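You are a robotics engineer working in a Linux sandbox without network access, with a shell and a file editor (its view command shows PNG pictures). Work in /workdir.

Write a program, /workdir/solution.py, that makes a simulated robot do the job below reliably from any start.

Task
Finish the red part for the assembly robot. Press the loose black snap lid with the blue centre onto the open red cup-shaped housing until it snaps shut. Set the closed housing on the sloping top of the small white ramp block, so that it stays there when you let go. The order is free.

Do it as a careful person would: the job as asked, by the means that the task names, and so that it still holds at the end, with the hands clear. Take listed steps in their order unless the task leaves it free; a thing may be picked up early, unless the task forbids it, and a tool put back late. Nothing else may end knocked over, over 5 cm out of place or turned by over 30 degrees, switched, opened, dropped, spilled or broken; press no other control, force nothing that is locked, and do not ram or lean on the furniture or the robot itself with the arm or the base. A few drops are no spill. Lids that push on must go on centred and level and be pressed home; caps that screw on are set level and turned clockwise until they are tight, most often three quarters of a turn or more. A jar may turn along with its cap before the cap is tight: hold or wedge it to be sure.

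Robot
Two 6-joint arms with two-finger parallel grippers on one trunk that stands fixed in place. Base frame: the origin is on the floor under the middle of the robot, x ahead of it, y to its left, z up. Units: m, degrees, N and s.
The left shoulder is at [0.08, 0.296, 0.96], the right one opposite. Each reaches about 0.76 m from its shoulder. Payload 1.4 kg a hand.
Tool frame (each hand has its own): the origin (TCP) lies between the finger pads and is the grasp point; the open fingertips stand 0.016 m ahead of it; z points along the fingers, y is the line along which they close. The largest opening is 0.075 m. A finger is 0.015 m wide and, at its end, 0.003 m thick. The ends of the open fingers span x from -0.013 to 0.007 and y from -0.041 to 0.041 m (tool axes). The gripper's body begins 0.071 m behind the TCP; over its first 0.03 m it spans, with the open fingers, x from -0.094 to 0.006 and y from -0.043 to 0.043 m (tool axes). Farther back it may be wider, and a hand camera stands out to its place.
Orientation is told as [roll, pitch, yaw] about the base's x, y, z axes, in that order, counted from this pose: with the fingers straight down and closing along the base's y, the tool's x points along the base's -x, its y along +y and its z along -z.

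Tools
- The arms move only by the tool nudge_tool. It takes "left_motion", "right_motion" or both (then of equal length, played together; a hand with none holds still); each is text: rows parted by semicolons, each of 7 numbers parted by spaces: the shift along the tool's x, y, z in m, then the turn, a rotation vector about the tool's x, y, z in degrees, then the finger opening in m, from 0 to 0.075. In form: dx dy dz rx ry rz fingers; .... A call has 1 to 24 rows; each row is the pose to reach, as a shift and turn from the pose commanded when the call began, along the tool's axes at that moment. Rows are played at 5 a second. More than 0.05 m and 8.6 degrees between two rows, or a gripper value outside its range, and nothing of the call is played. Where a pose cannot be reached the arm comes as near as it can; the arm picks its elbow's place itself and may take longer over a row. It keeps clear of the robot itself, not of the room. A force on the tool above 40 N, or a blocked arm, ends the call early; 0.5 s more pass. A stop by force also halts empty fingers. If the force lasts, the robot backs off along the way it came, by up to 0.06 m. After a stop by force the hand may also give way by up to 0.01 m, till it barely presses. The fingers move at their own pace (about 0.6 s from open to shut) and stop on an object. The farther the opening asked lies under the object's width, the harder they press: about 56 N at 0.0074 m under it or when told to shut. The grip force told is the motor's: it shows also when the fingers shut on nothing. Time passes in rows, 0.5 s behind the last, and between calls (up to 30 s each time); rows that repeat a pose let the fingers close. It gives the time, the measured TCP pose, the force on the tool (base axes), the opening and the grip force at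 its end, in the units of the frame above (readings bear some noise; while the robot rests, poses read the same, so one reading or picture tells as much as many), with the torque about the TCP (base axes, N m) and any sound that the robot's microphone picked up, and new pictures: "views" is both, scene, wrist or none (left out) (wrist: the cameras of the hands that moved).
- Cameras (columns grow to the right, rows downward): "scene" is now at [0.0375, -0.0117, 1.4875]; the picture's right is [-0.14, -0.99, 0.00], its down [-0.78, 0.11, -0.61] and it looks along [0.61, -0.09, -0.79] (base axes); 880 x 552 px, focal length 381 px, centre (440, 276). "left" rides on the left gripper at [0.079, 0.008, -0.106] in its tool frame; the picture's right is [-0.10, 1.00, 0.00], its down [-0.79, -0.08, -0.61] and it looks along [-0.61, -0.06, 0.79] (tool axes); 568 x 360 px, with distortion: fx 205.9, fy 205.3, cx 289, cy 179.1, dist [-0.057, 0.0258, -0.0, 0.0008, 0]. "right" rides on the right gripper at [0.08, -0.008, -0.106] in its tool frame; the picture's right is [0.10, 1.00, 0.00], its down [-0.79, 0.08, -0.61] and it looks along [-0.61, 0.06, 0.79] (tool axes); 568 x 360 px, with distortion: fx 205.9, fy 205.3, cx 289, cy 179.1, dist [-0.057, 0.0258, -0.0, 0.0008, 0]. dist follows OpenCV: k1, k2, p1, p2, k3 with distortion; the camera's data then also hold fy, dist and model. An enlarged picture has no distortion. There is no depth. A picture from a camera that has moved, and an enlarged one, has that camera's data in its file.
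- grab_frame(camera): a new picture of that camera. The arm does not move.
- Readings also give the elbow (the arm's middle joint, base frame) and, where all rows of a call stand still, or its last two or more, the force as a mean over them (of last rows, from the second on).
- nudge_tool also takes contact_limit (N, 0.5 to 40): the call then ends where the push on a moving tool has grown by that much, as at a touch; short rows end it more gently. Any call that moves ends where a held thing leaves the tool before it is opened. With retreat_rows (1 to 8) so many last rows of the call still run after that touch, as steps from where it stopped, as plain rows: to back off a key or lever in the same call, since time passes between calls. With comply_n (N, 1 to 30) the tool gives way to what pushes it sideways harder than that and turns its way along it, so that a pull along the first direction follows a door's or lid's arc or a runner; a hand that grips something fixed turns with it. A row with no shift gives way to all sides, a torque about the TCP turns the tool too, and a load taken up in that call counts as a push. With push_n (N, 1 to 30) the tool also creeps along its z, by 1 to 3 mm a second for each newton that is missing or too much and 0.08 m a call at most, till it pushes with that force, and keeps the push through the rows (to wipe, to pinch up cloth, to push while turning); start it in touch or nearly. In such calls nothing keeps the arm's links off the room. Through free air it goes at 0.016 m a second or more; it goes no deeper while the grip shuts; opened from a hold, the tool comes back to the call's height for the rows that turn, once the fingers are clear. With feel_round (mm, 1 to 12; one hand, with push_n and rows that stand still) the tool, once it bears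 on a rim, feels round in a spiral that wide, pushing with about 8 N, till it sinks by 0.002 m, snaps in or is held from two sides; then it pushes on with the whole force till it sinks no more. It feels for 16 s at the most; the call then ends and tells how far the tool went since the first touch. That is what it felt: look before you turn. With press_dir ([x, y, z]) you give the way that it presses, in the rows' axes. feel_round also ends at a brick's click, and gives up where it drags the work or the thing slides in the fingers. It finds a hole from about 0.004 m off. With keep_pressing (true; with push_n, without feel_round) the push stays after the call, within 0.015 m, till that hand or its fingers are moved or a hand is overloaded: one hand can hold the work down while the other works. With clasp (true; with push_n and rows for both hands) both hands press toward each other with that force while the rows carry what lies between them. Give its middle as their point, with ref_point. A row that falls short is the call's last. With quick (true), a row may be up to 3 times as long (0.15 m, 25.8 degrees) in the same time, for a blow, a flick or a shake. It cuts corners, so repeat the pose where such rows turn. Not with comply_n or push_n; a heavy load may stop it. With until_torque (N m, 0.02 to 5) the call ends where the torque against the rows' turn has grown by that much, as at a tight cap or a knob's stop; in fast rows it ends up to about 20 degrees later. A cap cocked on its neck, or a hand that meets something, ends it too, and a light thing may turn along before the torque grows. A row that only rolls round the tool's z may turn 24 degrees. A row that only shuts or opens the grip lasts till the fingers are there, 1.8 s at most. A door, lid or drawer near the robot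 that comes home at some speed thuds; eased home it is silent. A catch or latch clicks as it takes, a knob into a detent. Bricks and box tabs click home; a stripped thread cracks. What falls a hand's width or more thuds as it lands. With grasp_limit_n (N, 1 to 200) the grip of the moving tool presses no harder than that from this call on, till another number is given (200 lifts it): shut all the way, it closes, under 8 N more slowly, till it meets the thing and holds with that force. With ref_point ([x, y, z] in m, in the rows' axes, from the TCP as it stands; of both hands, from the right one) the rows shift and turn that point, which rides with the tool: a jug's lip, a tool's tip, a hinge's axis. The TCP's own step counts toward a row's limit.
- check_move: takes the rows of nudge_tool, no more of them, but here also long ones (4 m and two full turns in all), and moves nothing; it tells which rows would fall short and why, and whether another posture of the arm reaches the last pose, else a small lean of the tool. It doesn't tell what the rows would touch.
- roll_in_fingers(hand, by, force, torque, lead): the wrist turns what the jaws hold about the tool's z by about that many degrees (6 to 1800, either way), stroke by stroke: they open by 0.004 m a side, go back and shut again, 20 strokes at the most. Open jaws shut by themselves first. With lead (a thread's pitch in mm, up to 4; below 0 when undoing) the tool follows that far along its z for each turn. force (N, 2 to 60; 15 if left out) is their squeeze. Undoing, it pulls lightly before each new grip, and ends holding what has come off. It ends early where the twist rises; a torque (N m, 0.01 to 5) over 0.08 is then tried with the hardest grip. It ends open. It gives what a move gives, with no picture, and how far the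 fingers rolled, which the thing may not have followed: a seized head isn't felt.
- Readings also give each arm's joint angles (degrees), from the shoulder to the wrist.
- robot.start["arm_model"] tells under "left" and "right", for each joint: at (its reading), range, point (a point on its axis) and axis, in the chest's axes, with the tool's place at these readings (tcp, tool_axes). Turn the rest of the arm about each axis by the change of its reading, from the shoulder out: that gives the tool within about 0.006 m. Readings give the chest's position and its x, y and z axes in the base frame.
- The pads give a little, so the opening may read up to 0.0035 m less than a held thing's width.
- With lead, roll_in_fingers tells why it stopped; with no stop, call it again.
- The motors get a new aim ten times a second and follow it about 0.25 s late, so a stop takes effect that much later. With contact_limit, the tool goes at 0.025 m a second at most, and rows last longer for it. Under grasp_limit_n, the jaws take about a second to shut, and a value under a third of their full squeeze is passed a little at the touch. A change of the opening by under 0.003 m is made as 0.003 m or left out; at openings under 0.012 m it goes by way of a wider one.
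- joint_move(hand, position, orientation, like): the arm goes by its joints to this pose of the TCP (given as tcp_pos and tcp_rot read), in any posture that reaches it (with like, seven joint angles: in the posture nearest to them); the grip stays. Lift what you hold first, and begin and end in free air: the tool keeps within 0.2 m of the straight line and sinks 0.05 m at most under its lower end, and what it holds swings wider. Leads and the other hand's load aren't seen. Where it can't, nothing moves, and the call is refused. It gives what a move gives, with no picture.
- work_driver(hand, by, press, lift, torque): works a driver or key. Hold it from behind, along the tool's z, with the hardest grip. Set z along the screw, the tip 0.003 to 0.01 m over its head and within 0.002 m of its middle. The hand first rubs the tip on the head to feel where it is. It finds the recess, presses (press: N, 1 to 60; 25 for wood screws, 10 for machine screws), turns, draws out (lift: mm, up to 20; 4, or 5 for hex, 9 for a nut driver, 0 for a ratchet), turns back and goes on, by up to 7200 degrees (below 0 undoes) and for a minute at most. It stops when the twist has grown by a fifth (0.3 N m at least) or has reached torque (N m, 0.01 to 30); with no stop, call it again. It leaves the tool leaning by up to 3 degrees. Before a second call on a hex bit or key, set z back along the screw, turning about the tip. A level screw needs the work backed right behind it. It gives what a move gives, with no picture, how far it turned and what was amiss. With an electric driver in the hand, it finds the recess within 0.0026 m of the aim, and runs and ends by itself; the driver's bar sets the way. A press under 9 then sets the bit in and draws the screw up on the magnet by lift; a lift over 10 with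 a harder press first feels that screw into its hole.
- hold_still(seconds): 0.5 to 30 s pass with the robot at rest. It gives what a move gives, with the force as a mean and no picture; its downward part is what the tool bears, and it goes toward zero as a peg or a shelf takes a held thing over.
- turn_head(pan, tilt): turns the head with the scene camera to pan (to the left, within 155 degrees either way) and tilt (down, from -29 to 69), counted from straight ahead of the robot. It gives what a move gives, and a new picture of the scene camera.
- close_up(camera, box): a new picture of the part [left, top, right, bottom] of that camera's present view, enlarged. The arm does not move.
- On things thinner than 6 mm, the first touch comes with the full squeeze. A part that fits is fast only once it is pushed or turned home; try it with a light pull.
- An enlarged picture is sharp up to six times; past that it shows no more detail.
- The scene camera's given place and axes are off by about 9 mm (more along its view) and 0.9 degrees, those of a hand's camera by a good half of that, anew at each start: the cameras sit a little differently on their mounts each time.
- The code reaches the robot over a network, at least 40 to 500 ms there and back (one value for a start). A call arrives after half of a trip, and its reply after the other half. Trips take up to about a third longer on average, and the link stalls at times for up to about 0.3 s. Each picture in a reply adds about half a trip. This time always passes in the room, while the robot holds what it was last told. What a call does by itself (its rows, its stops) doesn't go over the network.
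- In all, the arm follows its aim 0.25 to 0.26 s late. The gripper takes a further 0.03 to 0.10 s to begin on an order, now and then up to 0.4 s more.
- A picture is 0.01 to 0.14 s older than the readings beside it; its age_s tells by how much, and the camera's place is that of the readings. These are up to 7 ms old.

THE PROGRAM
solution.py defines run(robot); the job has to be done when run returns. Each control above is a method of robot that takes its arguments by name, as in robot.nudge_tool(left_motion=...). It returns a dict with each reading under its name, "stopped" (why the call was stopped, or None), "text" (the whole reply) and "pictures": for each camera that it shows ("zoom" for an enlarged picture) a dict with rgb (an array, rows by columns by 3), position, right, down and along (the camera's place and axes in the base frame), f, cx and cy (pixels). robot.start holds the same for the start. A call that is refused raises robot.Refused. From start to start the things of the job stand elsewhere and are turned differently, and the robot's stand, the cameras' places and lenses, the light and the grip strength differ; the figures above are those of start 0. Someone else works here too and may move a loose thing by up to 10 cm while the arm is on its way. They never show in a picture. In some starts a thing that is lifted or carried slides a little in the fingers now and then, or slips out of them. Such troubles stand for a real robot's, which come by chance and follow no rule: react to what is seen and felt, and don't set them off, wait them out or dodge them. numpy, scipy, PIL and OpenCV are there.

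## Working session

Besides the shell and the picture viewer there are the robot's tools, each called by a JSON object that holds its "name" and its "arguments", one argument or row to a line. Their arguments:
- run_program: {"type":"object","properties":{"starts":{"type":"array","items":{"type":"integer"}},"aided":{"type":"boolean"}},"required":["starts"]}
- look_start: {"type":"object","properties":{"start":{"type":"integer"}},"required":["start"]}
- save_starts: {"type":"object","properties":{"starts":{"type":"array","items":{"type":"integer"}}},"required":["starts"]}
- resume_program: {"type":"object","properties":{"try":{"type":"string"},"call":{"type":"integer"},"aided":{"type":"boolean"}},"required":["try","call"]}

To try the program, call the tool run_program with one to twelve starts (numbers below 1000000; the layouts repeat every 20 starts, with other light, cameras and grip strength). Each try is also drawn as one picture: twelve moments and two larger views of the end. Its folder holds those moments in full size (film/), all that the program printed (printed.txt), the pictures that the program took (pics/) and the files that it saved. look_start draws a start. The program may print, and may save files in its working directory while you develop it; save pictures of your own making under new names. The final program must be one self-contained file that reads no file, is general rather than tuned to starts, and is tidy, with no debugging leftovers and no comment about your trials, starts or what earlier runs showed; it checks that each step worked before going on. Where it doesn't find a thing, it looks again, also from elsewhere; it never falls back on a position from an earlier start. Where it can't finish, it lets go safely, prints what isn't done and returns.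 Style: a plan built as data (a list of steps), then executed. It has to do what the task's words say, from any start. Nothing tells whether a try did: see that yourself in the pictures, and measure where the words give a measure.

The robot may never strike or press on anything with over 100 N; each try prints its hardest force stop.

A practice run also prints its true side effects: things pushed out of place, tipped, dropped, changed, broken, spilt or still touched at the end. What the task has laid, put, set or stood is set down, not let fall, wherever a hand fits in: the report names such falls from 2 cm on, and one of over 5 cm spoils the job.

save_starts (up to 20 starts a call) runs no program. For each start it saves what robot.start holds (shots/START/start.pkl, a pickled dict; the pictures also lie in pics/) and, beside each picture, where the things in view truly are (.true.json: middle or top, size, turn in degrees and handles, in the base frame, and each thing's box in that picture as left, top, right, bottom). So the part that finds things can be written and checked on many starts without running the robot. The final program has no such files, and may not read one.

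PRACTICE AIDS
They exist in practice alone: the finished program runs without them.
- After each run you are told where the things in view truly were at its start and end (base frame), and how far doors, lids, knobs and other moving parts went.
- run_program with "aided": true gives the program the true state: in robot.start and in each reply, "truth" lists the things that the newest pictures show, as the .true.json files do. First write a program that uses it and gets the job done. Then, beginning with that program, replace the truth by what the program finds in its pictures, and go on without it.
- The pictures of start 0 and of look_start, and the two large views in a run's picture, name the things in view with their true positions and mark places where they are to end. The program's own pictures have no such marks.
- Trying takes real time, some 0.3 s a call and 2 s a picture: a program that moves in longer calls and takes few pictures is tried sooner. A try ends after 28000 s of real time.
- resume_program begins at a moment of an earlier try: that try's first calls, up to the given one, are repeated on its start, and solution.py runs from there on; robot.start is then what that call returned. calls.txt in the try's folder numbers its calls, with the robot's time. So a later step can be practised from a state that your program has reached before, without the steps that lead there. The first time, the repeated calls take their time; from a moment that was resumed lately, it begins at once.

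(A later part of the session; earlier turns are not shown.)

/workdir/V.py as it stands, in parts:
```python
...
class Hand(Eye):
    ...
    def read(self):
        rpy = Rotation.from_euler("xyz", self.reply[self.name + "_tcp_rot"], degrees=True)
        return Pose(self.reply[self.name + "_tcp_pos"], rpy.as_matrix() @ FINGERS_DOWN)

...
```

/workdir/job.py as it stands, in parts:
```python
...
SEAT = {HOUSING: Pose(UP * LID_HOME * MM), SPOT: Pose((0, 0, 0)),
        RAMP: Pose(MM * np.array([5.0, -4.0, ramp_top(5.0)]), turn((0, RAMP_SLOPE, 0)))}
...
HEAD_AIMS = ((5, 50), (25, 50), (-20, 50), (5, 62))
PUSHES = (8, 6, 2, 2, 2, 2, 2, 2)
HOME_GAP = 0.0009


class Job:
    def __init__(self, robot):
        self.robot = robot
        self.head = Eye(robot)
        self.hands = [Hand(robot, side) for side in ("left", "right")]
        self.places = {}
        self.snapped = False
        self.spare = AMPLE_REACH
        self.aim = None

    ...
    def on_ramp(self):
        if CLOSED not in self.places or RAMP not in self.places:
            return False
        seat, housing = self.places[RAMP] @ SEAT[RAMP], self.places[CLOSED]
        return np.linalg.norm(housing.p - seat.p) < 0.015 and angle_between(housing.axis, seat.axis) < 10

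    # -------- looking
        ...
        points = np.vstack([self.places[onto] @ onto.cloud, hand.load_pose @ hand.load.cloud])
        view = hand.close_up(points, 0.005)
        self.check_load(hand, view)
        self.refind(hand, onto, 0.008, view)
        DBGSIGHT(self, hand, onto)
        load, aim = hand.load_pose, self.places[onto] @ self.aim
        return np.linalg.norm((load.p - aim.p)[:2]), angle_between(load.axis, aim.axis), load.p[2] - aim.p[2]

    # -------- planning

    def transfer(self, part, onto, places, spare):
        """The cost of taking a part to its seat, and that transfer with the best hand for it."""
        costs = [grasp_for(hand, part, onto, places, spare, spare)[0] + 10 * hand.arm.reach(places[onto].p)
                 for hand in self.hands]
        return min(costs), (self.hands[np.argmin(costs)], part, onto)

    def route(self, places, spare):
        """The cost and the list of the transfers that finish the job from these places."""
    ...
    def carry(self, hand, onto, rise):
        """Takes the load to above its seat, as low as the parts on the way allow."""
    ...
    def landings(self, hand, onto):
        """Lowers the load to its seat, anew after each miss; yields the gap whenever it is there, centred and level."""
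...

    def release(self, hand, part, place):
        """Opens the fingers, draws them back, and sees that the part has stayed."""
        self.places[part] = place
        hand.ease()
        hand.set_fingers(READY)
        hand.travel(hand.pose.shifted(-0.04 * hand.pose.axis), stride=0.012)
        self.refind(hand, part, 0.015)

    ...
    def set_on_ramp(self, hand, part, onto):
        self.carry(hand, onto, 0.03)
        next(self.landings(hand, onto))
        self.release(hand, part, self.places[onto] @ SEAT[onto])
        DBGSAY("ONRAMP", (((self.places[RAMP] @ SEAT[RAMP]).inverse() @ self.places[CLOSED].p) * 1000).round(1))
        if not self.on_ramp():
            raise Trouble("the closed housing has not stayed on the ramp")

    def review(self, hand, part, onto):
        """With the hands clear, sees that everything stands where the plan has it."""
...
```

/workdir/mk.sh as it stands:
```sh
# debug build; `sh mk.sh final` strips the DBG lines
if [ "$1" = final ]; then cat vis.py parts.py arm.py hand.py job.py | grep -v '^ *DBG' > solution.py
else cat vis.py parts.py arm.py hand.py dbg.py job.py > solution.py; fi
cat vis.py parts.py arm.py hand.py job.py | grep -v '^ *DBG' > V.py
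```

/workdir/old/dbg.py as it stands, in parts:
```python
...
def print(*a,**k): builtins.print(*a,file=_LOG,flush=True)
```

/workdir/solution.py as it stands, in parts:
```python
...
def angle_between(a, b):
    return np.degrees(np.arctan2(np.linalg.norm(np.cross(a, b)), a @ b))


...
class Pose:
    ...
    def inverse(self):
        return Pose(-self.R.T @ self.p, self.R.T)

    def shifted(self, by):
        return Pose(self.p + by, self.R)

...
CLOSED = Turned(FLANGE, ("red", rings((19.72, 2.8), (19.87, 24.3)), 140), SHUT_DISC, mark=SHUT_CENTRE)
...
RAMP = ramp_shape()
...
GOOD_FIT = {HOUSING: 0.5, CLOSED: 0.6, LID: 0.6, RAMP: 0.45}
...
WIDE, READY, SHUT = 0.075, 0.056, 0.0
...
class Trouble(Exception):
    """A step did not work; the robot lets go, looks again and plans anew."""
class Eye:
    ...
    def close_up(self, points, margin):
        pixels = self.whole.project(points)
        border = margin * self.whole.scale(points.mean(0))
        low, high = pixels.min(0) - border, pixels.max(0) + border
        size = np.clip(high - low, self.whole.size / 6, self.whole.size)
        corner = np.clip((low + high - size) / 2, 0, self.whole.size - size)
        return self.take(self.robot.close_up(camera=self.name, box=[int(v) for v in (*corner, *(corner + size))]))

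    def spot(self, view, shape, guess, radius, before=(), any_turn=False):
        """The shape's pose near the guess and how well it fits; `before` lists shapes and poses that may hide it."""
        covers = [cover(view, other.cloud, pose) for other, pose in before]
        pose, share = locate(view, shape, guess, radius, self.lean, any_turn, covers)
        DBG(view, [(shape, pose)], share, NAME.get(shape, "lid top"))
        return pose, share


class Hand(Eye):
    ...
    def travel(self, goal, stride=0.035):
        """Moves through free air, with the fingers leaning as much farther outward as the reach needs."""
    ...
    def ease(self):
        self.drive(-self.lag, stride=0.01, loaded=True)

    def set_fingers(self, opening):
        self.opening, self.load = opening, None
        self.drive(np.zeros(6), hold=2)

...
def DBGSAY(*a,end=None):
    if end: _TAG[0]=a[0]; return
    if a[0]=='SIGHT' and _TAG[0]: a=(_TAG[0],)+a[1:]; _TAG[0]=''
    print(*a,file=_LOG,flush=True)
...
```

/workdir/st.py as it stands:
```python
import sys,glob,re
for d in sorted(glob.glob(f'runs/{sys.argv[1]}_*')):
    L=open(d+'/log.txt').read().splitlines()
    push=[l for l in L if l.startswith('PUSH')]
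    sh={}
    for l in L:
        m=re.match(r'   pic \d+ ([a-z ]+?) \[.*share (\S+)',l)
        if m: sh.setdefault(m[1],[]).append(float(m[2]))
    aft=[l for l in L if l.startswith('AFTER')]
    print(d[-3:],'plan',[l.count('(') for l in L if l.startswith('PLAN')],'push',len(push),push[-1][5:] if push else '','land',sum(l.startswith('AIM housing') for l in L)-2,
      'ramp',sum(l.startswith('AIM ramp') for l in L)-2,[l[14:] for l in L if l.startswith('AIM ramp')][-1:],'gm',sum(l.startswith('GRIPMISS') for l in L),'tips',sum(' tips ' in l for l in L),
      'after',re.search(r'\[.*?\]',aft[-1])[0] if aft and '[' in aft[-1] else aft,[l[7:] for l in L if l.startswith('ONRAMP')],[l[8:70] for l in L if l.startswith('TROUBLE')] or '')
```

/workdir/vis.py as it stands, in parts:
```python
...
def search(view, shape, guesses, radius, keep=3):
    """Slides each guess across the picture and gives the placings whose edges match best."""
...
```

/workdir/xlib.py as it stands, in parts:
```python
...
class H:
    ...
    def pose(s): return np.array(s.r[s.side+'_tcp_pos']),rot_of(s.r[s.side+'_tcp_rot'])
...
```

```bash
cd /workdir; grep -n -B12 -A12 "TROUBLE" runs/034_start249/log.txt | cut -c1-260; cat exp5.py exp6.py
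```

```text
32-GRIPMISS [-0.2  1.3  0.5]
33-   r t24.9 at [ 501.5 -127.9  936.1] q [20.3 31.4 75.5 47.4 87.1  0.1] lag [ 0.21 -0.1   0.    0.38  0.    0.1 ] F [0.31, -0.19, -0.22] w 0.0383 59.3 
34-   pic 13 lid top [ 0.5025 -0.1277  0.9157] lean [-0.3 -0.8] share 0.94
35-STEP press_home right lid housing
36-AIM housing lean 0.0
37-   r t26.9 at [ 501.1 -128.8  973.5] q [20.2 31.6 66.7 56.2 87.1  0.1] lag [ 0.1   0.79 -0.55  0.21  0.    0.  ] F [-9.3, -3.2, -4.3] w 0.0383 59.3 
38-      miss r,t,z [-0.7 -0.7 -0. ]
39-   pic 14 lid top [ 0.502  -0.1287  0.9531] lean [-0.3 -0.5] share 0.94
40-   r t31.1 at [498.8 -57.2 978.6] q [27.8 41.3 49.5 64.3 86.8  0.6] lag [ 0.31  0.32  0.64 -0.48 -0.39  0.11] F [-6.3, -3.1, -2.4] w 0.0383 59.1 
41-      miss r,t,z [ 0.4 -1.2  1. ]
42-   pic 15 lid top [ 0.4993 -0.0569  0.9582] lean [-0.1  0.2] share 0.96
43-   pic 16 housing [ 0.5219 -0.0346  0.9403] lean [ 3.4 -1.3] share 0.12
44:TROUBLE the housing is not where it was
45-   r t33.0 at [499.9 -57.9 977.9] q [27.7 41.4 49.6 64.1 86.8  0.5] lag [ 0.1 -0.1 -0.1  0.2  0.   0.1] F [-4.3, -2.1, -2.8] w 0.0384 59.0 
46-AIM free spot lean 0.0
47-   r t36.6 at [499.8 -58.4 990. ] q [27.8 42.1 45.6 67.1 87.   0.5] lag [-0.1   1.3  -1.44  1.09 -0.2   0.  ] F [-6.1, -3.8, -3.8] w 0.0384 58.3 
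48-      miss r,t,z [-0.3 -0.4  0.1]
49-   pic 17 lid top [ 0.5004 -0.0582  0.9697] lean [-0.2 -0.2] share 0.93
50-   r t46.2 at [ 380.5 -200.2  976. ] q [ 15.6  -0.2 106.9  47.6  86.3  -0.6] lag [-0.09 -0.41  0.58 -0.2  -0.08  0.13] F [4.4, 1.5, 1.8] w 0.0383 59.3 
51-      miss r,t,z [ 1.1 -0.4  2.6]
52-   pic 18 lid top [ 0.3814 -0.2     0.9556] lean [-0.1 -0.7] share 0.92
53-   r t48.0 at [ 380.3 -200.6  968.8] q [ 15.5   0.9 107.1  47.5  86.4  -0.5] lag [ 0.1   0.24 -0.2   0.1  -0.1  -0.1 ] F [-1.3, 0.2, -0.4] w 0.0383 59.1 
54-   r t49.1 at [ 380.5 -201.6  962.6] q [ 15.4   2.1 107.   47.6  86.5  -0.6] lag [ 0.1   0.15  0.1  -0.1  -0.1   0.1 ] F [0.1, 1.0, 0.4] w 0.0383 59.1 
55-   r t50.3 at [ 380.4 -201.9  956. ] q [ 15.4   3.3 106.9  47.7  86.5  -0.6] lag [ 0.    0.15  0.1  -0.1   0.    0.  ] F [-4.6, -1.4, -2.6] w 0.0383 59.5 
56-   r t51.5 at [ 380.7 -201.8  949.7] q [ 15.4   4.5 106.9  47.7  86.6  -0.5] lag [ 0.    0.14  0.    0.   -0.1  -0.1 ] F [-6.4, -1.0, -3.0] w 0.0383 59.1 
--
298-   r t255.6 at [395.9  -9.1 960.9] q [39.7 23.3 82.1 48.2 86.4 -0.9] lag [-0.1   1.11 -0.54  1.79  0.13 -0.01] F [-2.9, -1.6, 0.1] w 0.0383 58.4 
299-PUSH 26.0 False
300-   pic 81 lid top [ 0.3984 -0.0071  0.9402] lean [-0.5 -1.1] share 0.87
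301-   pic 82 housing [ 0.3981 -0.0071  0.9155] lean [0.1 0. ] share 1.0
302-SIGHT housing rtz [ 0.3  -0.17  2.63] ang 1.2 tip in part [-1.  -0.3  4.1] g 28.6 skew [ 2.9 -2.4 -1.6]
303-   r t257.8 at [395.4  -9.6 960.2] q [39.6 23.6 81.7 48.7 86.4 -1. ] lag [0.   3.25 1.71 2.1  0.52 0.  ] F [-1.5, 0.2, 9.2] w 0.0383 58.6 
304-   r t259.4 at [395.5  -9.6 958.8] q [39.7 23.8 81.6 48.7 86.6 -1. ] lag [-0.1   4.89  3.19  2.7   0.62 -0.06] F [-2.3, -1.1, 14.8] w 0.0383 58.7 
305-   r t260.6 at [395.9 -10.  958.5] q [39.6 23.8 81.6 48.7 86.6 -1. ] lag [ 0.    5.5   3.65  2.9   0.72 -0.08] F [-2.4, -1.2, 18.3] w 0.0383 58.3 
306-   r t261.7 at [396.2 -10.  957.8] q [39.7 23.9 81.7 48.7 86.8 -1.1] lag [-0.1   6.02  4.01  3.1   0.62 -0.01] F [-2.0, -2.3, 18.8] w 0.0383 57.8 
307-   r t262.9 at [396.2 -10.1 957.5] q [39.7 23.9 81.7 48.6 86.9 -1.1] lag [-0.1   6.63  4.47  3.39  0.61 -0.03] F [-1.9, -1.1, 21.8] w 0.0383 58.6 
308-   r t264.0 at [395.8 -10.5 956.4] q [39.7 24.  81.8 48.6 87.  -1.2] lag [-0.1   7.14  4.83  3.59  0.6   0.05] F [-4.1, -1.6, 22.4] w 0.0383 58.6 
309-   r t265.2 at [395.3 -11.  952.7] q [39.9 24.3 82.2 48.5 87.4 -1.2] lag [-0.3   7.45  4.89  3.88  0.29  0.03] F [-2.2, -1.8, 25.0] w 0.0383 58.5 
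310:TROUBLE the right hand was stopped: stopped in row 2 (right hand): the arm was blocked; the commanded pose is now the measured one
311-   r t267.8 at [398.2  -6.4 958.8] q [40.  23.7 82.  47.4 87.1 -1.1] lag [0. 0. 0. 0. 0. 0.] F [-2.02, -2.06, 0.66] w 0.0383 58.2 {'stops so far': 1}
312-   r t269.4 at [396.6  -8.  956.2] q [40.  24.  82.  47.9 87.1 -1.1] lag [ 0.  -0.3  0.  -0.5  0.   0. ] F [-1.44, -1.23, 0.5] w 0.0563 0.1 {'stops so far': 1}
313-   r t271.5 at [ 395.6   -9.7 1001.2] q [40.  26.5 67.6 62.  87.3 -1.1] lag [ 0.   -0.68 -0.25 -0.61 -0.2   0.  ] F [-6.6, -6.0, -5.2] w 0.0563 0.0 {'stops so far': 1}
314-      miss r,t,z [ -1.9  -0.6 -10.4]
315-   r t272.5 at [ 395.2   -9.3 1006.5] q [40.  25.1 68.8 60.7 87.2 -1.1] lag [ 0.   -0.8  -0.46  0.02 -0.32  0.  ] F [5.3, 4.1, 2.3] w 0.0563 0.1 {'stops so far': 1}
316-      miss r,t,z [-1.9 -0.1 -5.1]
317-   r t276.8 at [ 247.1 -455.  1039.3] q [-42.   -0.8  91.1  83.8  86.6   0.3] lag [-0.14  0.4   0.32 -0.25 -0.06 -0.44] F [0.6, 0.3, -1.3] w 0.075 0.1 {'stops so far': 1}
318-      miss r,t,z [-4.8  1.5  3.6]
319-   r t277.8 at [ 252.6 -461.6 1035.5] q [-41.9   1.4  89.8  83.4  87.   -0.6] lag [ 0.12 -0.2   0.4  -0.5   0.2  -0.14] F [-2.0, 1.6, -1.9] w 0.075 0.1 {'stops so far': 1}
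320-      miss r,t,z [ 3.6  0.  -0.2]
321-   pic 83 ramp [0.499  0.1507 0.9011] lean [-0.3  0.3] share 0.79
322-   pic 84 ramp [ 0.6089 -0.2789  0.9213] lean [0.2 0.9] share 0.27

# ---- test build only: first shove the ramp outward, to practise far seats
_run = run
def run(robot):
    job = Job(robot)
    job.survey()
    hand, ramp = job.hands[0], job.places[RAMP]
    out = hand.arm.outward(ramp.p)
    far = min(hand.arm.reach(ramp.p) + 0.10, 0.60) - hand.arm.reach(ramp.p)
    R = tool_turn(hand.arm.heading(ramp.p), 48)
    at = lambda d, z: Pose(ramp.p + out * d + UP * z - R @ TIP, R)
    try:
        hand.learn_camera()
        hand.opening = 0.03
        hand.travel(at(-0.055, 0.08))
        job.arrive(hand, RAMP); ramp = job.places[RAMP]
        hand.travel(at(-0.055, 0.008), stride=0.012)
        hand.travel(at(-0.033 + far, 0.008), stride=0.01)
        hand.travel(at(-0.06 + far, 0.02), stride=0.012)
    except Trouble as t:
        DBGSAY("SHOVE", t)
    job.park(hand)
    DBGSAY("SHOVED", far)
    robot.start.update({k: v for k, v in hand.reply.items() if k.startswith(("left_", "right_"))})
    hand.overview(); job.hands[1].overview()
    for h in job.hands:
        robot.start["pictures"][h.name] = robot.grab_frame(camera=h.name)["pictures"][h.name]
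    _run(robot)

# ---- test build only: a badly mounted head camera
_take = Eye.take
_off = [np.zeros(3)]
def _biased(self, reply):
    view = _take(self, reply)
    if self.name == "scene":
        view.pose = view.pose.shifted(_off[0])
    return view
Eye.take = _biased
_run = run
def run(robot):
    rng = np.random.default_rng(int(np.asarray(robot.start["pictures"]["scene"]["rgb"], np.int64).sum()))
    _off[0] = turn(UP * rng.uniform(0, 360)) @ (0.04, 0, 0)
    DBGSAY("BIAS", _off[0])
    _run(robot)
```

```bash
cd /workdir && grep -h "^PUSH" runs/03[0-9]_*/log.txt | sort | uniq -c; grep -l "blocked" runs/0[23]*/log.txt
```

```text
      2 PUSH 14.0 True
     17 PUSH 16.0 True
      9 PUSH 18.0 True
     17 PUSH 20.0 False
      5 PUSH 20.0 True
     40 PUSH 22.0 False
      8 PUSH 22.0 True
      9 PUSH 24.0 False
      1 PUSH 24.0 True
     64 PUSH 26.0 False
      1 PUSH 26.0 True
      1 PUSH 8.0 True
runs/034_start249/log.txt
```

```bash
cd /workdir && python3 - <<'EOF'
import glob,re
for d in sorted(glob.glob('runs/03[0-9]_*')):
    L=open(d+'/log.txt').read().splitlines()
    s=[];last=None
    for l in L:
        if l.startswith('SIGHT housing'): last=[float(x) for x in re.search(r'\[(.*?)\]',l)[1].split()]
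        if l.startswith('PUSH'):
            _,f,ok=l.split(); s.append(f"{f[:-2]}{'!' if ok=='True' else ''}({(last[0]**2+last[1]**2)**.5:.1f},{last[2]:.1f})")
    print(d[-3:],' '.join(s))
EOF
```

```text
192 26(0.6,3.0) 26(0.5,2.8) 26(0.4,2.7) 26(0.2,2.6) 26(0.7,3.1) 26(0.6,3.0) 26(0.2,2.9) 26(0.1,2.8) 26(0.4,3.0) 16!(0.5,2.8)
193 22!(0.1,2.8)
194 22(1.1,3.6) 22(0.4,3.2) 24(0.6,3.6) 22(0.4,3.1) 22(0.5,2.8) 16!(0.3,2.0)
195 26(1.0,3.4) 26(0.4,3.1) 26(0.3,3.0) 24(0.8,3.6) 16!(0.3,1.5)
196 26(0.8,3.2) 26(0.5,3.1) 26(0.6,3.0) 26(1.1,3.7) 24(0.1,3.3) 20!(0.4,1.2)
197 22(1.0,3.3) 22(1.1,3.1) 14!(0.2,2.3)
198 26(1.0,3.0) 22!(0.1,2.5)
199 26(0.3,3.7) 26(0.3,3.2) 26(0.4,3.1) 26(0.2,3.2) 26(0.9,3.7) 26(0.4,3.2) 26(0.3,3.1) 16!(0.2,1.5)
220 20(0.6,3.6) 22!(0.6,3.3)
221 26(1.0,3.3) 16!(0.1,1.4)
233 22(1.4,3.4) 22(0.2,2.8) 22(0.2,2.5) 20(0.9,3.5) 20!(0.1,2.7)
253 22(0.4,3.2) 22(0.5,2.7) 22(1.2,3.7) 20(0.2,3.1) 18!(0.1,1.0)
222 22!(0.1,2.6)
223 26(0.4,3.3) 26(0.5,2.8) 16!(0.4,1.2)
224 22!(0.3,3.1)
225 20(0.7,3.1) 20(0.6,2.9) 20(0.6,2.9) 20(0.5,2.8) 16!(0.7,3.2)
226 22(1.3,3.6) 22(1.0,3.5) 20(1.1,3.6) 20(0.5,3.2) 18!(0.1,1.4)
227 22(0.9,3.4) 24(0.3,3.4) 26(0.5,3.3) 22!(0.4,3.4)
228 26(0.4,3.0) 22!(0.3,3.0)
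229 22(1.0,3.5) 16!(0.1,2.5)
230 22(0.7,3.3) 22(1.4,3.6) 18!(0.1,1.6)
231 24(0.3,3.0) 18!(0.1,2.8)
232 26(0.8,3.3) 26(0.5,3.2) 16!(0.1,2.4)
234 16!(0.4,1.8)
231 26(0.3,2.9) 16!(0.4,3.2)
235 16!(0.1,3.0)
236 18!(0.4,2.0)
237 22(1.0,3.1) 22(0.2,2.9) 22(1.0,3.1) 22(0.6,3.0) 22(0.7,3.2) 22(1.1,2.9) 22(1.1,3.1) 22(0.2,2.9) 22(0.5,3.0) 22(0.2,2.7) 22(0.2,2.6) 22(0.1,2.6) 20(0.7,3.0) 18!(0.3,1.3)
238 26(0.6,3.1) 26(0.2,2.4) 16!(0.4,1.4)
239 8!(0.8,3.1)
240 26(1.0,3.4) 26(0.6,3.3) 16!(0.1,1.4)
245 20(0.2,3.3) 20(0.5,3.2) 20(0.3,2.8) 20(0.2,2.7) 20(0.9,3.4) 20(0.4,3.0) 20!(0.1,1.1)
248 26(0.8,3.6) 26(0.4,3.1) 26(0.5,2.6) 16!(0.2,1.4)
241 26(0.9,3.1) 26!(0.2,2.5)
242 26(0.5,3.0) 26(0.1,2.5) 24!(0.1,2.7)
243 26(1.1,3.7) 26(0.2,3.2) 26(0.1,3.1) 26(1.2,3.5) 26(0.4,3.1) 26(0.4,3.0) 26(0.4,2.9) 26(0.5,3.3) 26(0.4,3.3) 26(0.4,2.9) 20!(0.1,1.7)
244 22(1.2,3.6) 22(0.4,3.0) 22(0.2,3.0) 22!(0.3,2.5)
246 26(0.7,3.3) 16!(0.1,1.2)
247 24(1.3,3.1) 22(0.3,3.1) 16!(0.2,3.1)
249 26(1.4,3.1) 26(0.5,2.7) 26(0.2,2.6) 26(0.8,3.0) 26(0.6,2.7) 26(0.5,2.6)
250 20(1.1,3.6) 22(0.8,3.7) 22(0.3,3.3) 22(0.2,3.2) 22(0.3,2.8) 22(1.2,3.5) 24(1.2,3.2) 24(0.6,3.3) 22(0.4,3.6) 24(0.4,3.2) 18!(0.1,1.1)
251 26(1.2,2.8) 26(0.5,2.7) 14!(0.6,2.5)
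252 26(0.8,3.3) 26(0.4,2.9) 26(0.1,2.5) 18!(0.1,2.4)
254 20!(0.1,2.8)
255 18!(0.2,1.4)
```

```bash
cd /workdir && cp job.py keep/job_ctx6.py && python3 - <<'EOF'
s=open('job.py').read()
def rep(a,b):
    global s
    assert s.count(a)==1,(s.count(a),a)
    s=s.replace(a,b)
rep("PUSHES = (8, 6, 2, 2, 2, 2, 2, 2)\nHOME_GAP = 0.0009\n","PUSHES = (8, 6, 2, 2, 2, 2, 2)\nHOME_GAP = 0.0009\nFLAT = 3.5                  # a housing that leans more against the slope rides on the lip or the rail\n")
rep("        self.snapped = False\n        self.spare","        self.snapped = self.askew = False\n        self.spare")
rep("""        if CLOSED not in self.places or RAMP not in self.places:
            return False
        seat, housing = self.places[RAMP] @ SEAT[RAMP], self.places[CLOSED]
        return np.linalg.norm(housing.p - seat.p) < 0.015 and angle_between(housing.axis, seat.axis) < 10
""","""        if self.askew or CLOSED not in self.places or RAMP not in self.places:
            return False
        seat, housing = self.places[RAMP] @ SEAT[RAMP], self.places[CLOSED]
        return np.linalg.norm(housing.p - seat.p) < 0.015 and angle_between(housing.axis, seat.axis) < 10
""")
rep("""    # -------- planning
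""","""    def lean_on_slope(self, hand):
        \"\"\"How far the closed housing leans against the ramp's slope, from one picture of both.\"\"\"
        housing, ramp = self.places[CLOSED], self.places[RAMP]
        view = hand.close_up(np.vstack([housing @ CLOSED.cloud, ramp @ RAMP.cloud]), 0.008)
        housing, _ = hand.spot(view, CLOSED, housing, 0.008)
        seen, share = hand.spot(view, RAMP, ramp, 0.012, [(CLOSED, housing)])
        DBGSAY("FLAT", (((seen @ SEAT[RAMP]).inverse() @ housing.p) * 1000).round(1), round(angle_between(housing.axis, (seen @ SEAT[RAMP]).axis), 1), round(share, 2))
        return angle_between(housing.axis, ((seen if share >= GOOD_FIT[RAMP] else ramp) @ SEAT[RAMP]).axis)

    # -------- planning
""")
rep("""    def release(self, hand, part, place):
""","""    def release(self, hand, part, place, opening=READY):
""")
rep("""        hand.ease()
        hand.set_fingers(READY)
        hand.travel(hand.pose.shifted(-0.04""","""        hand.ease()
        hand.set_fingers(opening)
        hand.travel(hand.pose.shifted(-0.04""")
rep("""        self.carry(hand, onto, 0.03)
        next(self.landings(hand, onto))
        self.release(hand, part, self.places[onto] @ SEAT[onto])
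""","""        \"\"\"The fingers open wide, so that the housing slides down to the lip without coming to lean on one.\"\"\"
        self.carry(hand, onto, 0.03)
        next(self.landings(hand, onto))
        self.release(hand, part, self.places[onto] @ SEAT[onto], WIDE)
        self.askew = self.lean_on_slope(hand) > FLAT
""")
rep("""        if not self.on_ramp():
            raise Trouble("the closed housing has not stayed on the ramp")

    def review""","""        if not self.on_ramp():
            raise Trouble("the closed housing does not stand flat on the ramp")

    def review""")
open('job.py','w').write(s)
s=open('st.py').read()
s=s.replace("[l[7:] for l in L if l.startswith('ONRAMP')]","[l[5:] for l in L if l.startswith('FLAT')]")
open('st.py','w').write(s)
EOF
cat > exp7.py <<'EOF'

# ---- test build only: the first placement is called askew, to practise seating it again
_lean = Job.lean_on_slope
_first = [True]
def _once(self, hand):
    lean = _lean(self, hand)
    if _first[0]:
        _first[0] = False
        return 9.0
    return lean
Job.lean_on_slope = _once
EOF
sh mk.sh && cat exp7.py >> solution.py && python3 -c "import ast;ast.parse(open('solution.py').read())"
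```

```text
(no output)
```

{"name": "run_program", "arguments": {
  "starts": [251,271,262,260,269,257,267,273,264,275]
}}

```text
start 251: the program ran to its end; ended at 252 s after 230 calls; force stops 0; side effects: none; picture: runs/035_start251/film.png
truly, at the start (base frame, m): flanged housing middle [0.476, 0.08, 0.932], turned 39.0 degrees; steep ramp block middle [0.515, 0.195, 0.938], turned 92.0 degrees; card box middle [0.645, 0.238, 0.95], turned 21.0 degrees; bench scale tare button middle [0.594, -0.579, 0.939], slid to -0.0 (shut 0.0, open 0.002); fixture board middle [0.669, 0.474, 0.923], turned 0.0 degrees; snap lid middle [0.5, -0.129, 0.925], turned 0.0 degrees
truly, at the end (base frame, m): flanged housing middle [0.521, 0.207, 0.951], turned 49.0 degrees; steep ramp block middle [0.516, 0.197, 0.938], turned 92.0 degrees; workpiece middle [0.499, 0.71, 0.933], turned 50.0 degrees; workpiece middle [0.473, 0.746, 0.933], turned 0.0 degrees; bench scale tare button middle [0.594, -0.579, 0.939], slid to -0.0 (shut 0.0, open 0.002); snap lid middle [0.521, 0.212, 0.964], turned 43.0 degrees; small plastic case middle [0.407, 0.568, 0.662], turned 0.0 degrees; fixture board middle [0.669, 0.474, 0.923], turned 0.0 degrees; blue kit tray middle [0.665, -0.324, 0.926], turned 0.0 degrees; bench scale middle [0.68, -0.524, 0.929], turned -90.0 degrees
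truly, parts that move: bench scale tare button slides from 0 (shut) to 2 (open) mm: -0 at the start, -0 to -0 on the way, -0 at the end
A step failed: the closed housing does not stand flat on the ramp.
Done: the lid is snapped shut and the closed housing stands on the ramp.

start 271: the program ran to its end; ended at 334 s after 278 calls; force stops 0; side effects: none; picture: runs/035_start271/film.png
truly, at the start (base frame, m): flanged housing middle [0.476, 0.08, 0.932], turned 39.0 degrees; steep ramp block middle [0.515, 0.195, 0.938], turned 92.0 degrees; card box middle [0.645, 0.238, 0.95], turned 21.0 degrees; bench scale tare button middle [0.594, -0.579, 0.939], slid to -0.0 (shut 0.0, open 0.002); fixture board middle [0.669, 0.474, 0.923], turned 0.0 degrees; snap lid middle [0.5, -0.129, 0.925], turned 0.0 degrees
truly, at the end (base frame, m): flanged housing middle [0.517, 0.204, 0.951], turned 46.0 degrees; steep ramp block middle [0.515, 0.195, 0.938], turned 92.0 degrees; workpiece middle [0.499, 0.71, 0.933], turned 50.0 degrees; workpiece middle [0.473, 0.746, 0.933], turned 0.0 degrees; bench scale tare button middle [0.594, -0.579, 0.939], slid to -0.0 (shut 0.0, open 0.002); snap lid middle [0.516, 0.21, 0.964], turned 46.0 degrees; small plastic case middle [0.407, 0.568, 0.662], turned 0.0 degrees; fixture board middle [0.669, 0.474, 0.923], turned 0.0 degrees; blue kit tray middle [0.665, -0.324, 0.926], turned 0.0 degrees; bench scale middle [0.68, -0.524, 0.929], turned -90.0 degrees
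truly, parts that move: bench scale tare button slides from 0 (shut) to 2 (open) mm: -0 at the start, -0 to -0 on the way, -0 at the end
A step failed: the housing is not where it was.
A step failed: the closed housing does not stand flat on the ramp.
Done: the lid is snapped shut and the closed housing stands on the ramp.

start 262: the program ran to its end; ended at 434 s after 360 calls; force stops 0; side effects: none; picture: runs/035_start262/film.png
truly, at the start (base frame, m): flanged housing middle [0.555, 0.004, 0.932], turned -167.0 degrees; steep ramp block middle [0.478, 0.235, 0.938], turned -104.0 degrees; card box middle [0.645, 0.338, 0.95], turned 21.0 degrees; bench scale tare button middle [0.594, -0.514, 0.939], slid to -0.0 (shut 0.0, open 0.002); snap lid middle [0.5, -0.064, 0.925], turned 0.0 degrees
truly, at the end (base frame, m): flanged housing middle [0.475, 0.226, 0.951], turned -141.0 degrees; steep ramp block middle [0.479, 0.235, 0.938], turned -104.0 degrees; snap lid middle [0.474, 0.221, 0.964], turned 53.0 degrees; bench scale tare button middle [0.594, -0.514, 0.939], slid to -0.0 (shut 0.0, open 0.002); card box middle [0.645, 0.338, 0.95], turned 21.0 degrees; workpiece middle [0.499, 0.81, 0.933], turned 50.0 degrees; bench scale middle [0.68, -0.459, 0.929], turned -90.0 degrees; fixture board middle [0.669, 0.574, 0.923], turned 0.0 degrees; small plastic case middle [0.407, 0.668, 0.662], turned 0.0 degrees
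truly, parts that move: bench scale tare button slides from 0 (shut) to 2 (open) mm: -0 at the start, -0 to -0 on the way, -0 at the end; feed belt key slides from 0 (shut) to 3 (open) mm: -0 at the start, -0 to -0 on the way, -0 at the end
A step failed: the closed housing does not stand flat on the ramp.
Done: the lid is snapped shut and the closed housing stands on the ramp.

start 260: the program ran to its end; ended at 324 s after 227 calls; force stops 0; side effects: none; picture: runs/035_start260/film.png
truly, at the start (base frame, m): flanged housing middle [0.514, -0.045, 0.932], turned 53.0 degrees; steep ramp block middle [0.576, 0.085, 0.938], turned 52.0 degrees; snap lid middle [0.55, -0.111, 0.925], turned 0.0 degrees; card box middle [0.695, 0.288, 0.95], turned 21.0 degrees; workpiece middle [0.715, -0.281, 0.936], turned 120.0 degrees; blue kit tray middle [0.715, -0.306, 0.926], turned 0.0 degrees
truly, at the end (base frame, m): flanged housing middle [0.585, 0.089, 0.951], turned 79.0 degrees; steep ramp block middle [0.577, 0.083, 0.938], turned 52.0 degrees; bench scale tare button middle [0.644, -0.561, 0.939], slid to -0.0 (shut 0.0, open 0.002); workpiece middle [0.549, 0.76, 0.933], turned 50.0 degrees; workpiece middle [0.523, 0.796, 0.933], turned 0.0 degrees; small plastic case middle [0.457, 0.618, 0.662], turned 0.0 degrees
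truly, parts that move: bench scale tare button slides from 0 (shut) to 2 (open) mm: -0 at the start, -0 to -0 on the way, -0 at the end
A step failed: the closed housing does not stand flat on the ramp.
Done: the lid is snapped shut and the closed housing stands on the ramp.

start 269: the program ran to its end; ended at 238 s after 212 calls; force stops 0; side effects: none; picture: runs/035_start269/film.png
truly, at the start (base frame, m): flanged housing middle [0.497, -0.052, 0.932], turned 106.0 degrees; steep ramp block middle [0.485, 0.156, 0.938], turned 56.0 degrees; card box middle [0.645, 0.338, 0.95], turned 21.0 degrees; bench scale tare button middle [0.594, -0.575, 0.939], slid to -0.0 (shut 0.0, open 0.002); snap lid middle [0.5, -0.125, 0.925], turned 0.0 degrees
truly, at the end (base frame, m): flanged housing middle [0.495, 0.162, 0.951], turned 132.0 degrees; steep ramp block middle [0.486, 0.157, 0.938], turned 57.0 degrees; bench scale tare button middle [0.594, -0.575, 0.939], slid to -0.0 (shut 0.0, open 0.002); snap lid middle [0.498, 0.167, 0.964], turned 23.0 degrees; card box middle [0.645, 0.338, 0.95], turned 21.0 degrees; workpiece middle [0.499, 0.81, 0.933], turned 50.0 degrees; fixture board middle [0.669, 0.574, 0.923], turned 0.0 degrees; bench scale middle [0.68, -0.52, 0.929], turned -90.0 degrees
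truly, parts that move: bench scale tare button slides from 0 (shut) to 2 (open) mm: -0 at the start, -0 to -0 on the way, -0 at the end; feed belt key slides from 0 (shut) to 3 (open) mm: -0 at the start, -0 to -0 on the way, -0 at the end
A step failed: the closed housing does not stand flat on the ramp.
Done: the lid is snapped shut and the closed housing stands on the ramp.

start 257: the program ran to its end; ended at 572 s after 354 calls; force stops 0; side effects: none; picture: runs/035_start257/film.png
truly, at the start (base frame, m): flanged housing middle [0.502, -0.059, 0.932], turned 82.0 degrees; steep ramp block middle [0.52, 0.049, 0.938], turned 23.0 degrees; card box middle [0.645, 0.238, 0.95], turned 21.0 degrees; bench scale tare button middle [0.594, -0.585, 0.939], slid to -0.0 (shut 0.0, open 0.002); fixture board middle [0.669, 0.474, 0.923], turned 0.0 degrees; snap lid middle [0.5, -0.135, 0.925], turned 0.0 degrees
truly, at the end (base frame, m): flanged housing middle [0.592, -0.009, 0.951], turned 87.0 degrees; steep ramp block middle [0.583, -0.013, 0.938], turned 36.0 degrees; workpiece middle [0.499, 0.71, 0.933], turned 50.0 degrees; workpiece middle [0.473, 0.746, 0.933], turned 0.0 degrees; bench scale tare button middle [0.594, -0.585, 0.939], slid to -0.0 (shut 0.0, open 0.002); small plastic case middle [0.407, 0.568, 0.662], turned 0.0 degrees; fixture board middle [0.669, 0.474, 0.923], turned 0.0 degrees; blue kit tray middle [0.665, -0.33, 0.926], turned 0.0 degrees
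truly, parts that move: bench scale tare button slides from 0 (shut) to 2 (open) mm: -0 at the start, -0 to -0 on the way, -0 at the end
A step failed: the ramp is not where it was.
A step failed: the closed housing does not stand flat on the ramp.
A step failed: the closed housing is not where it was.
A step failed: the closed housing is not where it was.
A step failed: the closed housing is not where it was.
A step failed: the closed housing is not where it was.
A step failed: the closed housing is not where it was.
A step failed: the closed housing is not where it was.
A step failed: the closed housing is not where it was.
A step failed: the closed housing is not where it was.
A step failed: the closed housing is not where it was.
A step failed: the closed housing is not where it was.
A step failed: the closed housing is not where it was.
A step failed: the closed housing is not where it was.
Not done: the closed housing is not seen to stand on the ramp.

start 267: the program ran to its end; ended at 189 s after 152 calls; force stops 0; side effects: none; picture: runs/035_start267/film.png
truly, at the start (base frame, m): flanged housing middle [0.483, -0.061, 0.932], turned 68.0 degrees; steep ramp block middle [0.518, 0.089, 0.938], turned 138.0 degrees; card box middle [0.645, 0.238, 0.95], turned 21.0 degrees; snap lid middle [0.5, -0.16, 0.925], turned 0.0 degrees; fixture board middle [0.669, 0.474, 0.923], turned 0.0 degrees
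truly, at the end (base frame, m): flanged housing middle [0.514, 0.1, 0.951], turned 81.0 degrees; steep ramp block middle [0.518, 0.09, 0.938], turned 138.0 degrees; workpiece middle [0.499, 0.71, 0.933], turned 50.0 degrees; workpiece middle [0.473, 0.746, 0.933], turned 0.0 degrees; bench scale tare button middle [0.594, -0.61, 0.939], slid to -0.0 (shut 0.0, open 0.002); small plastic case middle [0.407, 0.568, 0.662], turned 0.0 degrees; fixture board middle [0.669, 0.474, 0.923], turned 0.0 degrees; blue kit tray middle [0.665, -0.355, 0.926], turned 0.0 degrees; workpiece middle [0.665, -0.33, 0.936], turned 120.0 degrees
truly, parts that move: bench scale tare button slides from 0 (shut) to 2 (open) mm: -0 at the start, -0 to -0 on the way, -0 at the end
A step failed: the closed housing does not stand flat on the ramp.
Done: the lid is snapped shut and the closed housing stands on the ramp.

start 273: the program ran to its end; ended at 218 s after 161 calls; force stops 0; side effects: none; picture: runs/035_start273/film.png
truly, at the start (base frame, m): flanged housing middle [0.48, 0.004, 0.932], turned -56.0 degrees; steep ramp block middle [0.513, 0.176, 0.938], turned 158.0 degrees; card box middle [0.645, 0.338, 0.95], turned 21.0 degrees; snap lid middle [0.5, -0.173, 0.925], turned 0.0 degrees; bench scale tare button middle [0.594, -0.623, 0.939], slid to -0.0 (shut 0.0, open 0.002)
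truly, at the end (base frame, m): flanged housing middle [0.506, 0.183, 0.951], turned -41.0 degrees; steep ramp block middle [0.513, 0.177, 0.938], turned 157.0 degrees; snap lid middle [0.501, 0.185, 0.964], turned 46.0 degrees; bench scale tare button middle [0.594, -0.623, 0.939], slid to -0.0 (shut 0.0, open 0.002); card box middle [0.645, 0.338, 0.95], turned 21.0 degrees; blue kit tray middle [0.665, -0.368, 0.926], turned 0.0 degrees; workpiece middle [0.665, -0.343, 0.936], turned 120.0 degrees; workpiece middle [0.499, 0.81, 0.933], turned 50.0 degrees; fixture board middle [0.669, 0.574, 0.923], turned 0.0 degrees; bench scale middle [0.68, -0.568, 0.929], turned -90.0 degrees
truly, parts that move: bench scale tare button slides from 0 (shut) to 2 (open) mm: -0 at the start, -0 to -0 on the way, -0 at the end; feed belt key slides from 0 (shut) to 3 (open) mm: -0 at the start, -0 to -0 on the way, -0 at the end; place key slides from 0 (shut) to 3 (open) mm: -0 at the start, -0 to -0 on the way, -0 at the end
A step failed: the housing seems to have been moved.
A step failed: the closed housing does not stand flat on the ramp.
Done: the lid is snapped shut and the closed housing stands on the ramp.

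start 264: the program ran to its end; ended at 243 s after 186 calls; force stops 0; side effects: none; picture: runs/035_start264/film.png
truly, at the start (base frame, m): flanged housing middle [0.476, -0.007, 0.932], turned -179.0 degrees; steep ramp block middle [0.489, 0.139, 0.938], turned -36.0 degrees; card box middle [0.645, 0.338, 0.95], turned 21.0 degrees; snap lid middle [0.5, -0.174, 0.925], turned 0.0 degrees
truly, at the end (base frame, m): flanged housing middle [0.495, 0.131, 0.951], turned -164.0 degrees; steep ramp block middle [0.489, 0.139, 0.938], turned -36.0 degrees; bench scale tare button middle [0.594, -0.624, 0.939], slid to -0.0 (shut 0.0, open 0.002); snap lid middle [0.5, 0.128, 0.964], turned 33.0 degrees; card box middle [0.645, 0.338, 0.95], turned 21.0 degrees; blue kit tray middle [0.665, -0.369, 0.926], turned 0.0 degrees; workpiece middle [0.665, -0.344, 0.936], turned 120.0 degrees; workpiece middle [0.499, 0.81, 0.933], turned 50.0 degrees
truly, parts that move: bench scale tare button slides from 0 (shut) to 2 (open) mm: -0 at the start, -0 to -0 on the way, -0 at the end; feed belt key slides from 0 (shut) to 3 (open) mm: -0 at the start, -0 to -0 on the way, -0 at the end; place key slides from 0 (shut) to 3 (open) mm: -0 at the start, -0 to -0 on the way, -0 at the end
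A step failed: the closed housing does not stand flat on the ramp.
Done: the lid is snapped shut and the closed housing stands on the ramp.

start 275: the program ran to its end; ended at 250 s after 207 calls; force stops 0; side effects: none; picture: runs/035_start275/film.png
truly, at the start (base frame, m): flanged housing middle [0.508, 0.031, 0.932], turned -104.0 degrees; steep ramp block middle [0.559, 0.201, 0.938], turned -14.0 degrees; bench scale tare button middle [0.594, -0.531, 0.939], slid to -0.0 (shut 0.0, open 0.002); card box middle [0.645, 0.438, 0.95], turned 21.0 degrees; snap lid middle [0.5, -0.081, 0.925], turned 0.0 degrees
truly, at the end (base frame, m): flanged housing middle [0.568, 0.195, 0.951], turned -88.0 degrees; steep ramp block middle [0.56, 0.2, 0.938], turned -14.0 degrees; bench scale tare button middle [0.594, -0.531, 0.939], slid to -0.0 (shut 0.0, open 0.002); card box middle [0.645, 0.438, 0.95], turned 21.0 degrees; snap lid middle [0.573, 0.194, 0.964], turned 48.0 degrees; gauge probe middle [0.655, -0.625, 1.092], slid to -0.0 (shut 0.0, open 0.05); bench scale middle [0.68, -0.476, 0.929], turned -90.0 degrees
truly, parts that move: bench scale tare button slides from 0 (shut) to 2 (open) mm: -0 at the start, -0 to -0 on the way, -0 at the end; feed belt key slides from 0 (shut) to 3 (open) mm: -0 at the start, -0 to -0 on the way, -0 at the end; gauge probe slides from 0 (shut) to 50 (open) mm: -0 at the start, -0 to -0 on the way, -0 at the end; place key slides from 0 (shut) to 3 (open) mm: -0 at the start, -0 to -0 on the way, -0 at the end
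A step failed: the closed housing does not stand flat on the ramp.
Done: the lid is snapped shut and the closed housing stands on the ramp.
```

```bash
cd /workdir && python3 st.py 035 | cut -c1-330; grep -v "^   [lr] t\|miss r" runs/035_start257/log.txt | tail -75 | cut -c1-170 | head -50
```

```text
251 plan [3, 2] push 3 16.0 True land 2 ramp 5 ['0.0'] gm 10 tips 5 after [ 0.57 -0.01 -0.39] ['[-0.   0.3 -0.5] 0.5 0.81', '[-0.3 -1.9 -1.1] 0.8 0.82'] ['the closed housing does not stand flat on the ramp']
257 plan [2, 1, 1, 1, 1, 1, 1, 1, 1, 1, 1, 1, 1, 1] push 4 16.0 True land 1 ramp 2 ['15.0'] gm 6 tips 4 after [ 0.31 -0.01 -0.2 ] ['[ 0.3  2.  -0.3] 0.6 0.84'] ['the ramp is not where it was', 'the closed housing does not stand flat on the ramp', 'the closed housing is not where it was', 'the closed housing is not where it was',
260 plan [3, 2] push 1 16.0 True land 1 ramp 5 ['3.7'] gm 9 tips 5 after [ 0.43  0.01 -0.27] ['[ 0.2 -2.  -0.2] 0.8 0.89', '[ 0.2  0.9 -0.2] 0.8 0.87'] ['the closed housing does not stand flat on the ramp']
262 plan [3, 2] push 13 8.0 True land 11 ramp 6 ['0.0'] gm 10 tips 4 after [ 0.55  0.04 -0.37] ['[-0.2  1.  -0.4] 0.2 0.72', '[-0.1  2.1 -0.4] 0.2 0.74'] ['the closed housing does not stand flat on the ramp']
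264 plan [2, 2] push 2 22.0 True land 1 ramp 4 ['0.0'] gm 9 tips 4 after [-0.08 -0.07  0.2 ] ['[ 0.9  1.3 -1. ] 0.4 0.79', '[ 0.8  1.  -1. ] 0.3 0.73'] ['the closed housing does not stand flat on the ramp']
267 plan [2, 1] push 3 22.0 True land 1 ramp 4 ['0.0'] gm 7 tips 4 after [ 0.28  0.02 -0.13] ['[ 2.2 -1.3  2.1] 1.0 0.7', '[ 2.  -0.8  2.1] 1.1 0.75'] ['the closed housing does not stand flat on the ramp']
269 plan [2, 2] push 2 22.0 True land 4 ramp 5 ['0.0'] gm 11 tips 4 after [ 0.04 -0.    0.07] ['[-0.  -1.3 -0.3] 0.5 0.8', '[-0.  -0.7 -0.3] 0.5 0.74'] ['the closed housing does not stand flat on the ramp']
271 plan [3, 3, 2] push 5 16.0 True land 2 ramp 6 ['0.0'] gm 12 tips 5 after [ 0.22 -0.01 -0.29] ['[ 0.  -0.  -0.6] 0.5 0.78', '[-0.   1.9 -0.6] 0.4 0.82'] ['the housing is not where it was', 'the closed housing does not stand flat on the ramp']
273 plan [3, 2, 1] push 3 24.0 True land 1 ramp 4 ['0.0'] gm 5 tips 4 after [ 0.54 -0.01 -0.33] ['[ 0.2  1.7 -0.8] 2.2 0.8', '[ 0.4  1.5 -0.7] 2.4 0.75'] ['the housing seems to have been moved', 'the closed housing does not stand flat on the ramp']
275 plan [3, 1] push 4 16.0 True land 3 ramp 4 ['0.0'] gm 10 tips 4 after [ 0.36 -0.02 -0.14] ['[ 0.8 -1.3 -0.9] 0.6 0.74', '[ 0.7  1.3 -0.8] 0.6 0.77'] ['the closed housing does not stand flat on the ramp']
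   pic 110 closed housing [ 0.5815 -0.0144  0.9504] lean [-12.7  17.7] share 0.98
PLAN [('l', 'closed housing', 'ramp')]
STEP pick left closed housing ramp
   pic 111 closed housing [ 0.5981 -0.0122  0.9264] lean [-12.7  17.9] share 1.0
   pic 112 closed housing [ 0.5979 -0.0122  0.9266] lean [-12.9  17.9] share 0.99
ARRIVE closed housing [  5.   3. -13.]
   pic 113 closed housing [ 0.5994 -0.0119  0.9271] lean [-12.9  17.8] share 0.73
   pic 114 closed housing [ 0.6056 -0.0206  0.9277] lean [-11.2  19.4] share 0.46
TROUBLE the closed housing is not where it was
   pic 115 ramp [ 0.5745 -0.0157  0.933 ] lean [0.4 0.2] share 0.69
   pic 116 ramp [ 0.6307 -0.3254  0.9003] lean [-0.1 -1. ] share 0.34
   pic 117 closed housing [ 0.5816 -0.0144  0.9503] lean [-12.7  17.7] share 0.98
PLAN [('l', 'closed housing', 'ramp')]
STEP pick left closed housing ramp
   pic 118 closed housing [ 0.5982 -0.0127  0.9266] lean [-13.   17.8] share 1.0
   pic 119 closed housing [ 0.5978 -0.0123  0.9268] lean [-12.8  17.9] share 1.0
ARRIVE closed housing [  5.   2. -13.]
   pic 120 closed housing [ 0.5998 -0.011   0.9274] lean [-12.9  17.7] share 0.76
   pic 121 closed housing [ 0.6059 -0.0211  0.9281] lean [-12.4  17.9] share 0.51
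TROUBLE the closed housing is not where it was
   pic 122 ramp [ 0.5746 -0.0157  0.9329] lean [0.5 0.3] share 0.71
   pic 123 ramp [ 0.6449 -0.3471  0.9465] lean [-0.6  1.5] share 0.48
   pic 124 closed housing [ 0.5815 -0.0144  0.9504] lean [-12.7  17.7] share 0.98
PLAN [('l', 'closed housing', 'ramp')]
STEP pick left closed housing ramp
   pic 125 closed housing [ 0.5982 -0.0125  0.9264] lean [-12.9  17.9] share 1.0
   pic 126 closed housing [ 0.598  -0.0122  0.9266] lean [-12.8  17.8] share 0.98
ARRIVE closed housing [  5.   3. -13.]
   pic 127 closed housing [ 0.5996 -0.0106  0.9274] lean [-12.9  17.9] share 0.73
   pic 128 closed housing [ 0.6066 -0.0179  0.9262] lean [-10.4  20.6] share 0.51
TROUBLE the closed housing is not where it was
   pic 129 ramp [ 0.5748 -0.0157  0.9327] lean [0.4 0.2] share 0.72
   pic 130 ramp [ 0.623  -0.3119  0.9078] lean [0.3 0.9] share 0.3
   pic 131 closed housing [ 0.5815 -0.0144  0.9504] lean [-12.7  17.7] share 0.98
PLAN [('l', 'closed housing', 'ramp')]
STEP pick left closed housing ramp
   pic 132 closed housing [ 0.5981 -0.0121  0.9268] lean [-12.9  17.8] share 0.99
   pic 133 closed housing [ 0.5976 -0.0117  0.9264] lean [-12.8  17.9] share 0.99
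ARRIVE closed housing [  5.   3. -13.]
   pic 134 closed housing [ 0.5996 -0.0105  0.9273] lean [-12.9  17.8] share 0.69
   pic 135 closed housing [ 0.6051 -0.0208  0.9279] lean [-11.1  19.7] share 0.47
TROUBLE the closed housing is not where it was
   pic 136 ramp [ 0.5748 -0.0157  0.9327] lean [0.5 0.3] share 0.69
   pic 137 ramp [ 0.6587 -0.3546  0.9362] lean [-0.6  1.5] share 0.45
   pic 138 closed housing [ 0.5816 -0.0144  0.9503] lean [-12.7  17.7] share 0.98
PLAN [('l', 'closed housing', 'ramp')]
STEP pick left closed housing ramp
   pic 139 closed housing [ 0.5982 -0.012   0.9266] lean [-12.9  17.9] share 0.99
   pic 140 closed housing [ 0.5979 -0.0118  0.9269] lean [-12.8  17.9] share 0.99
ARRIVE closed housing [  5.   3. -13.]
```

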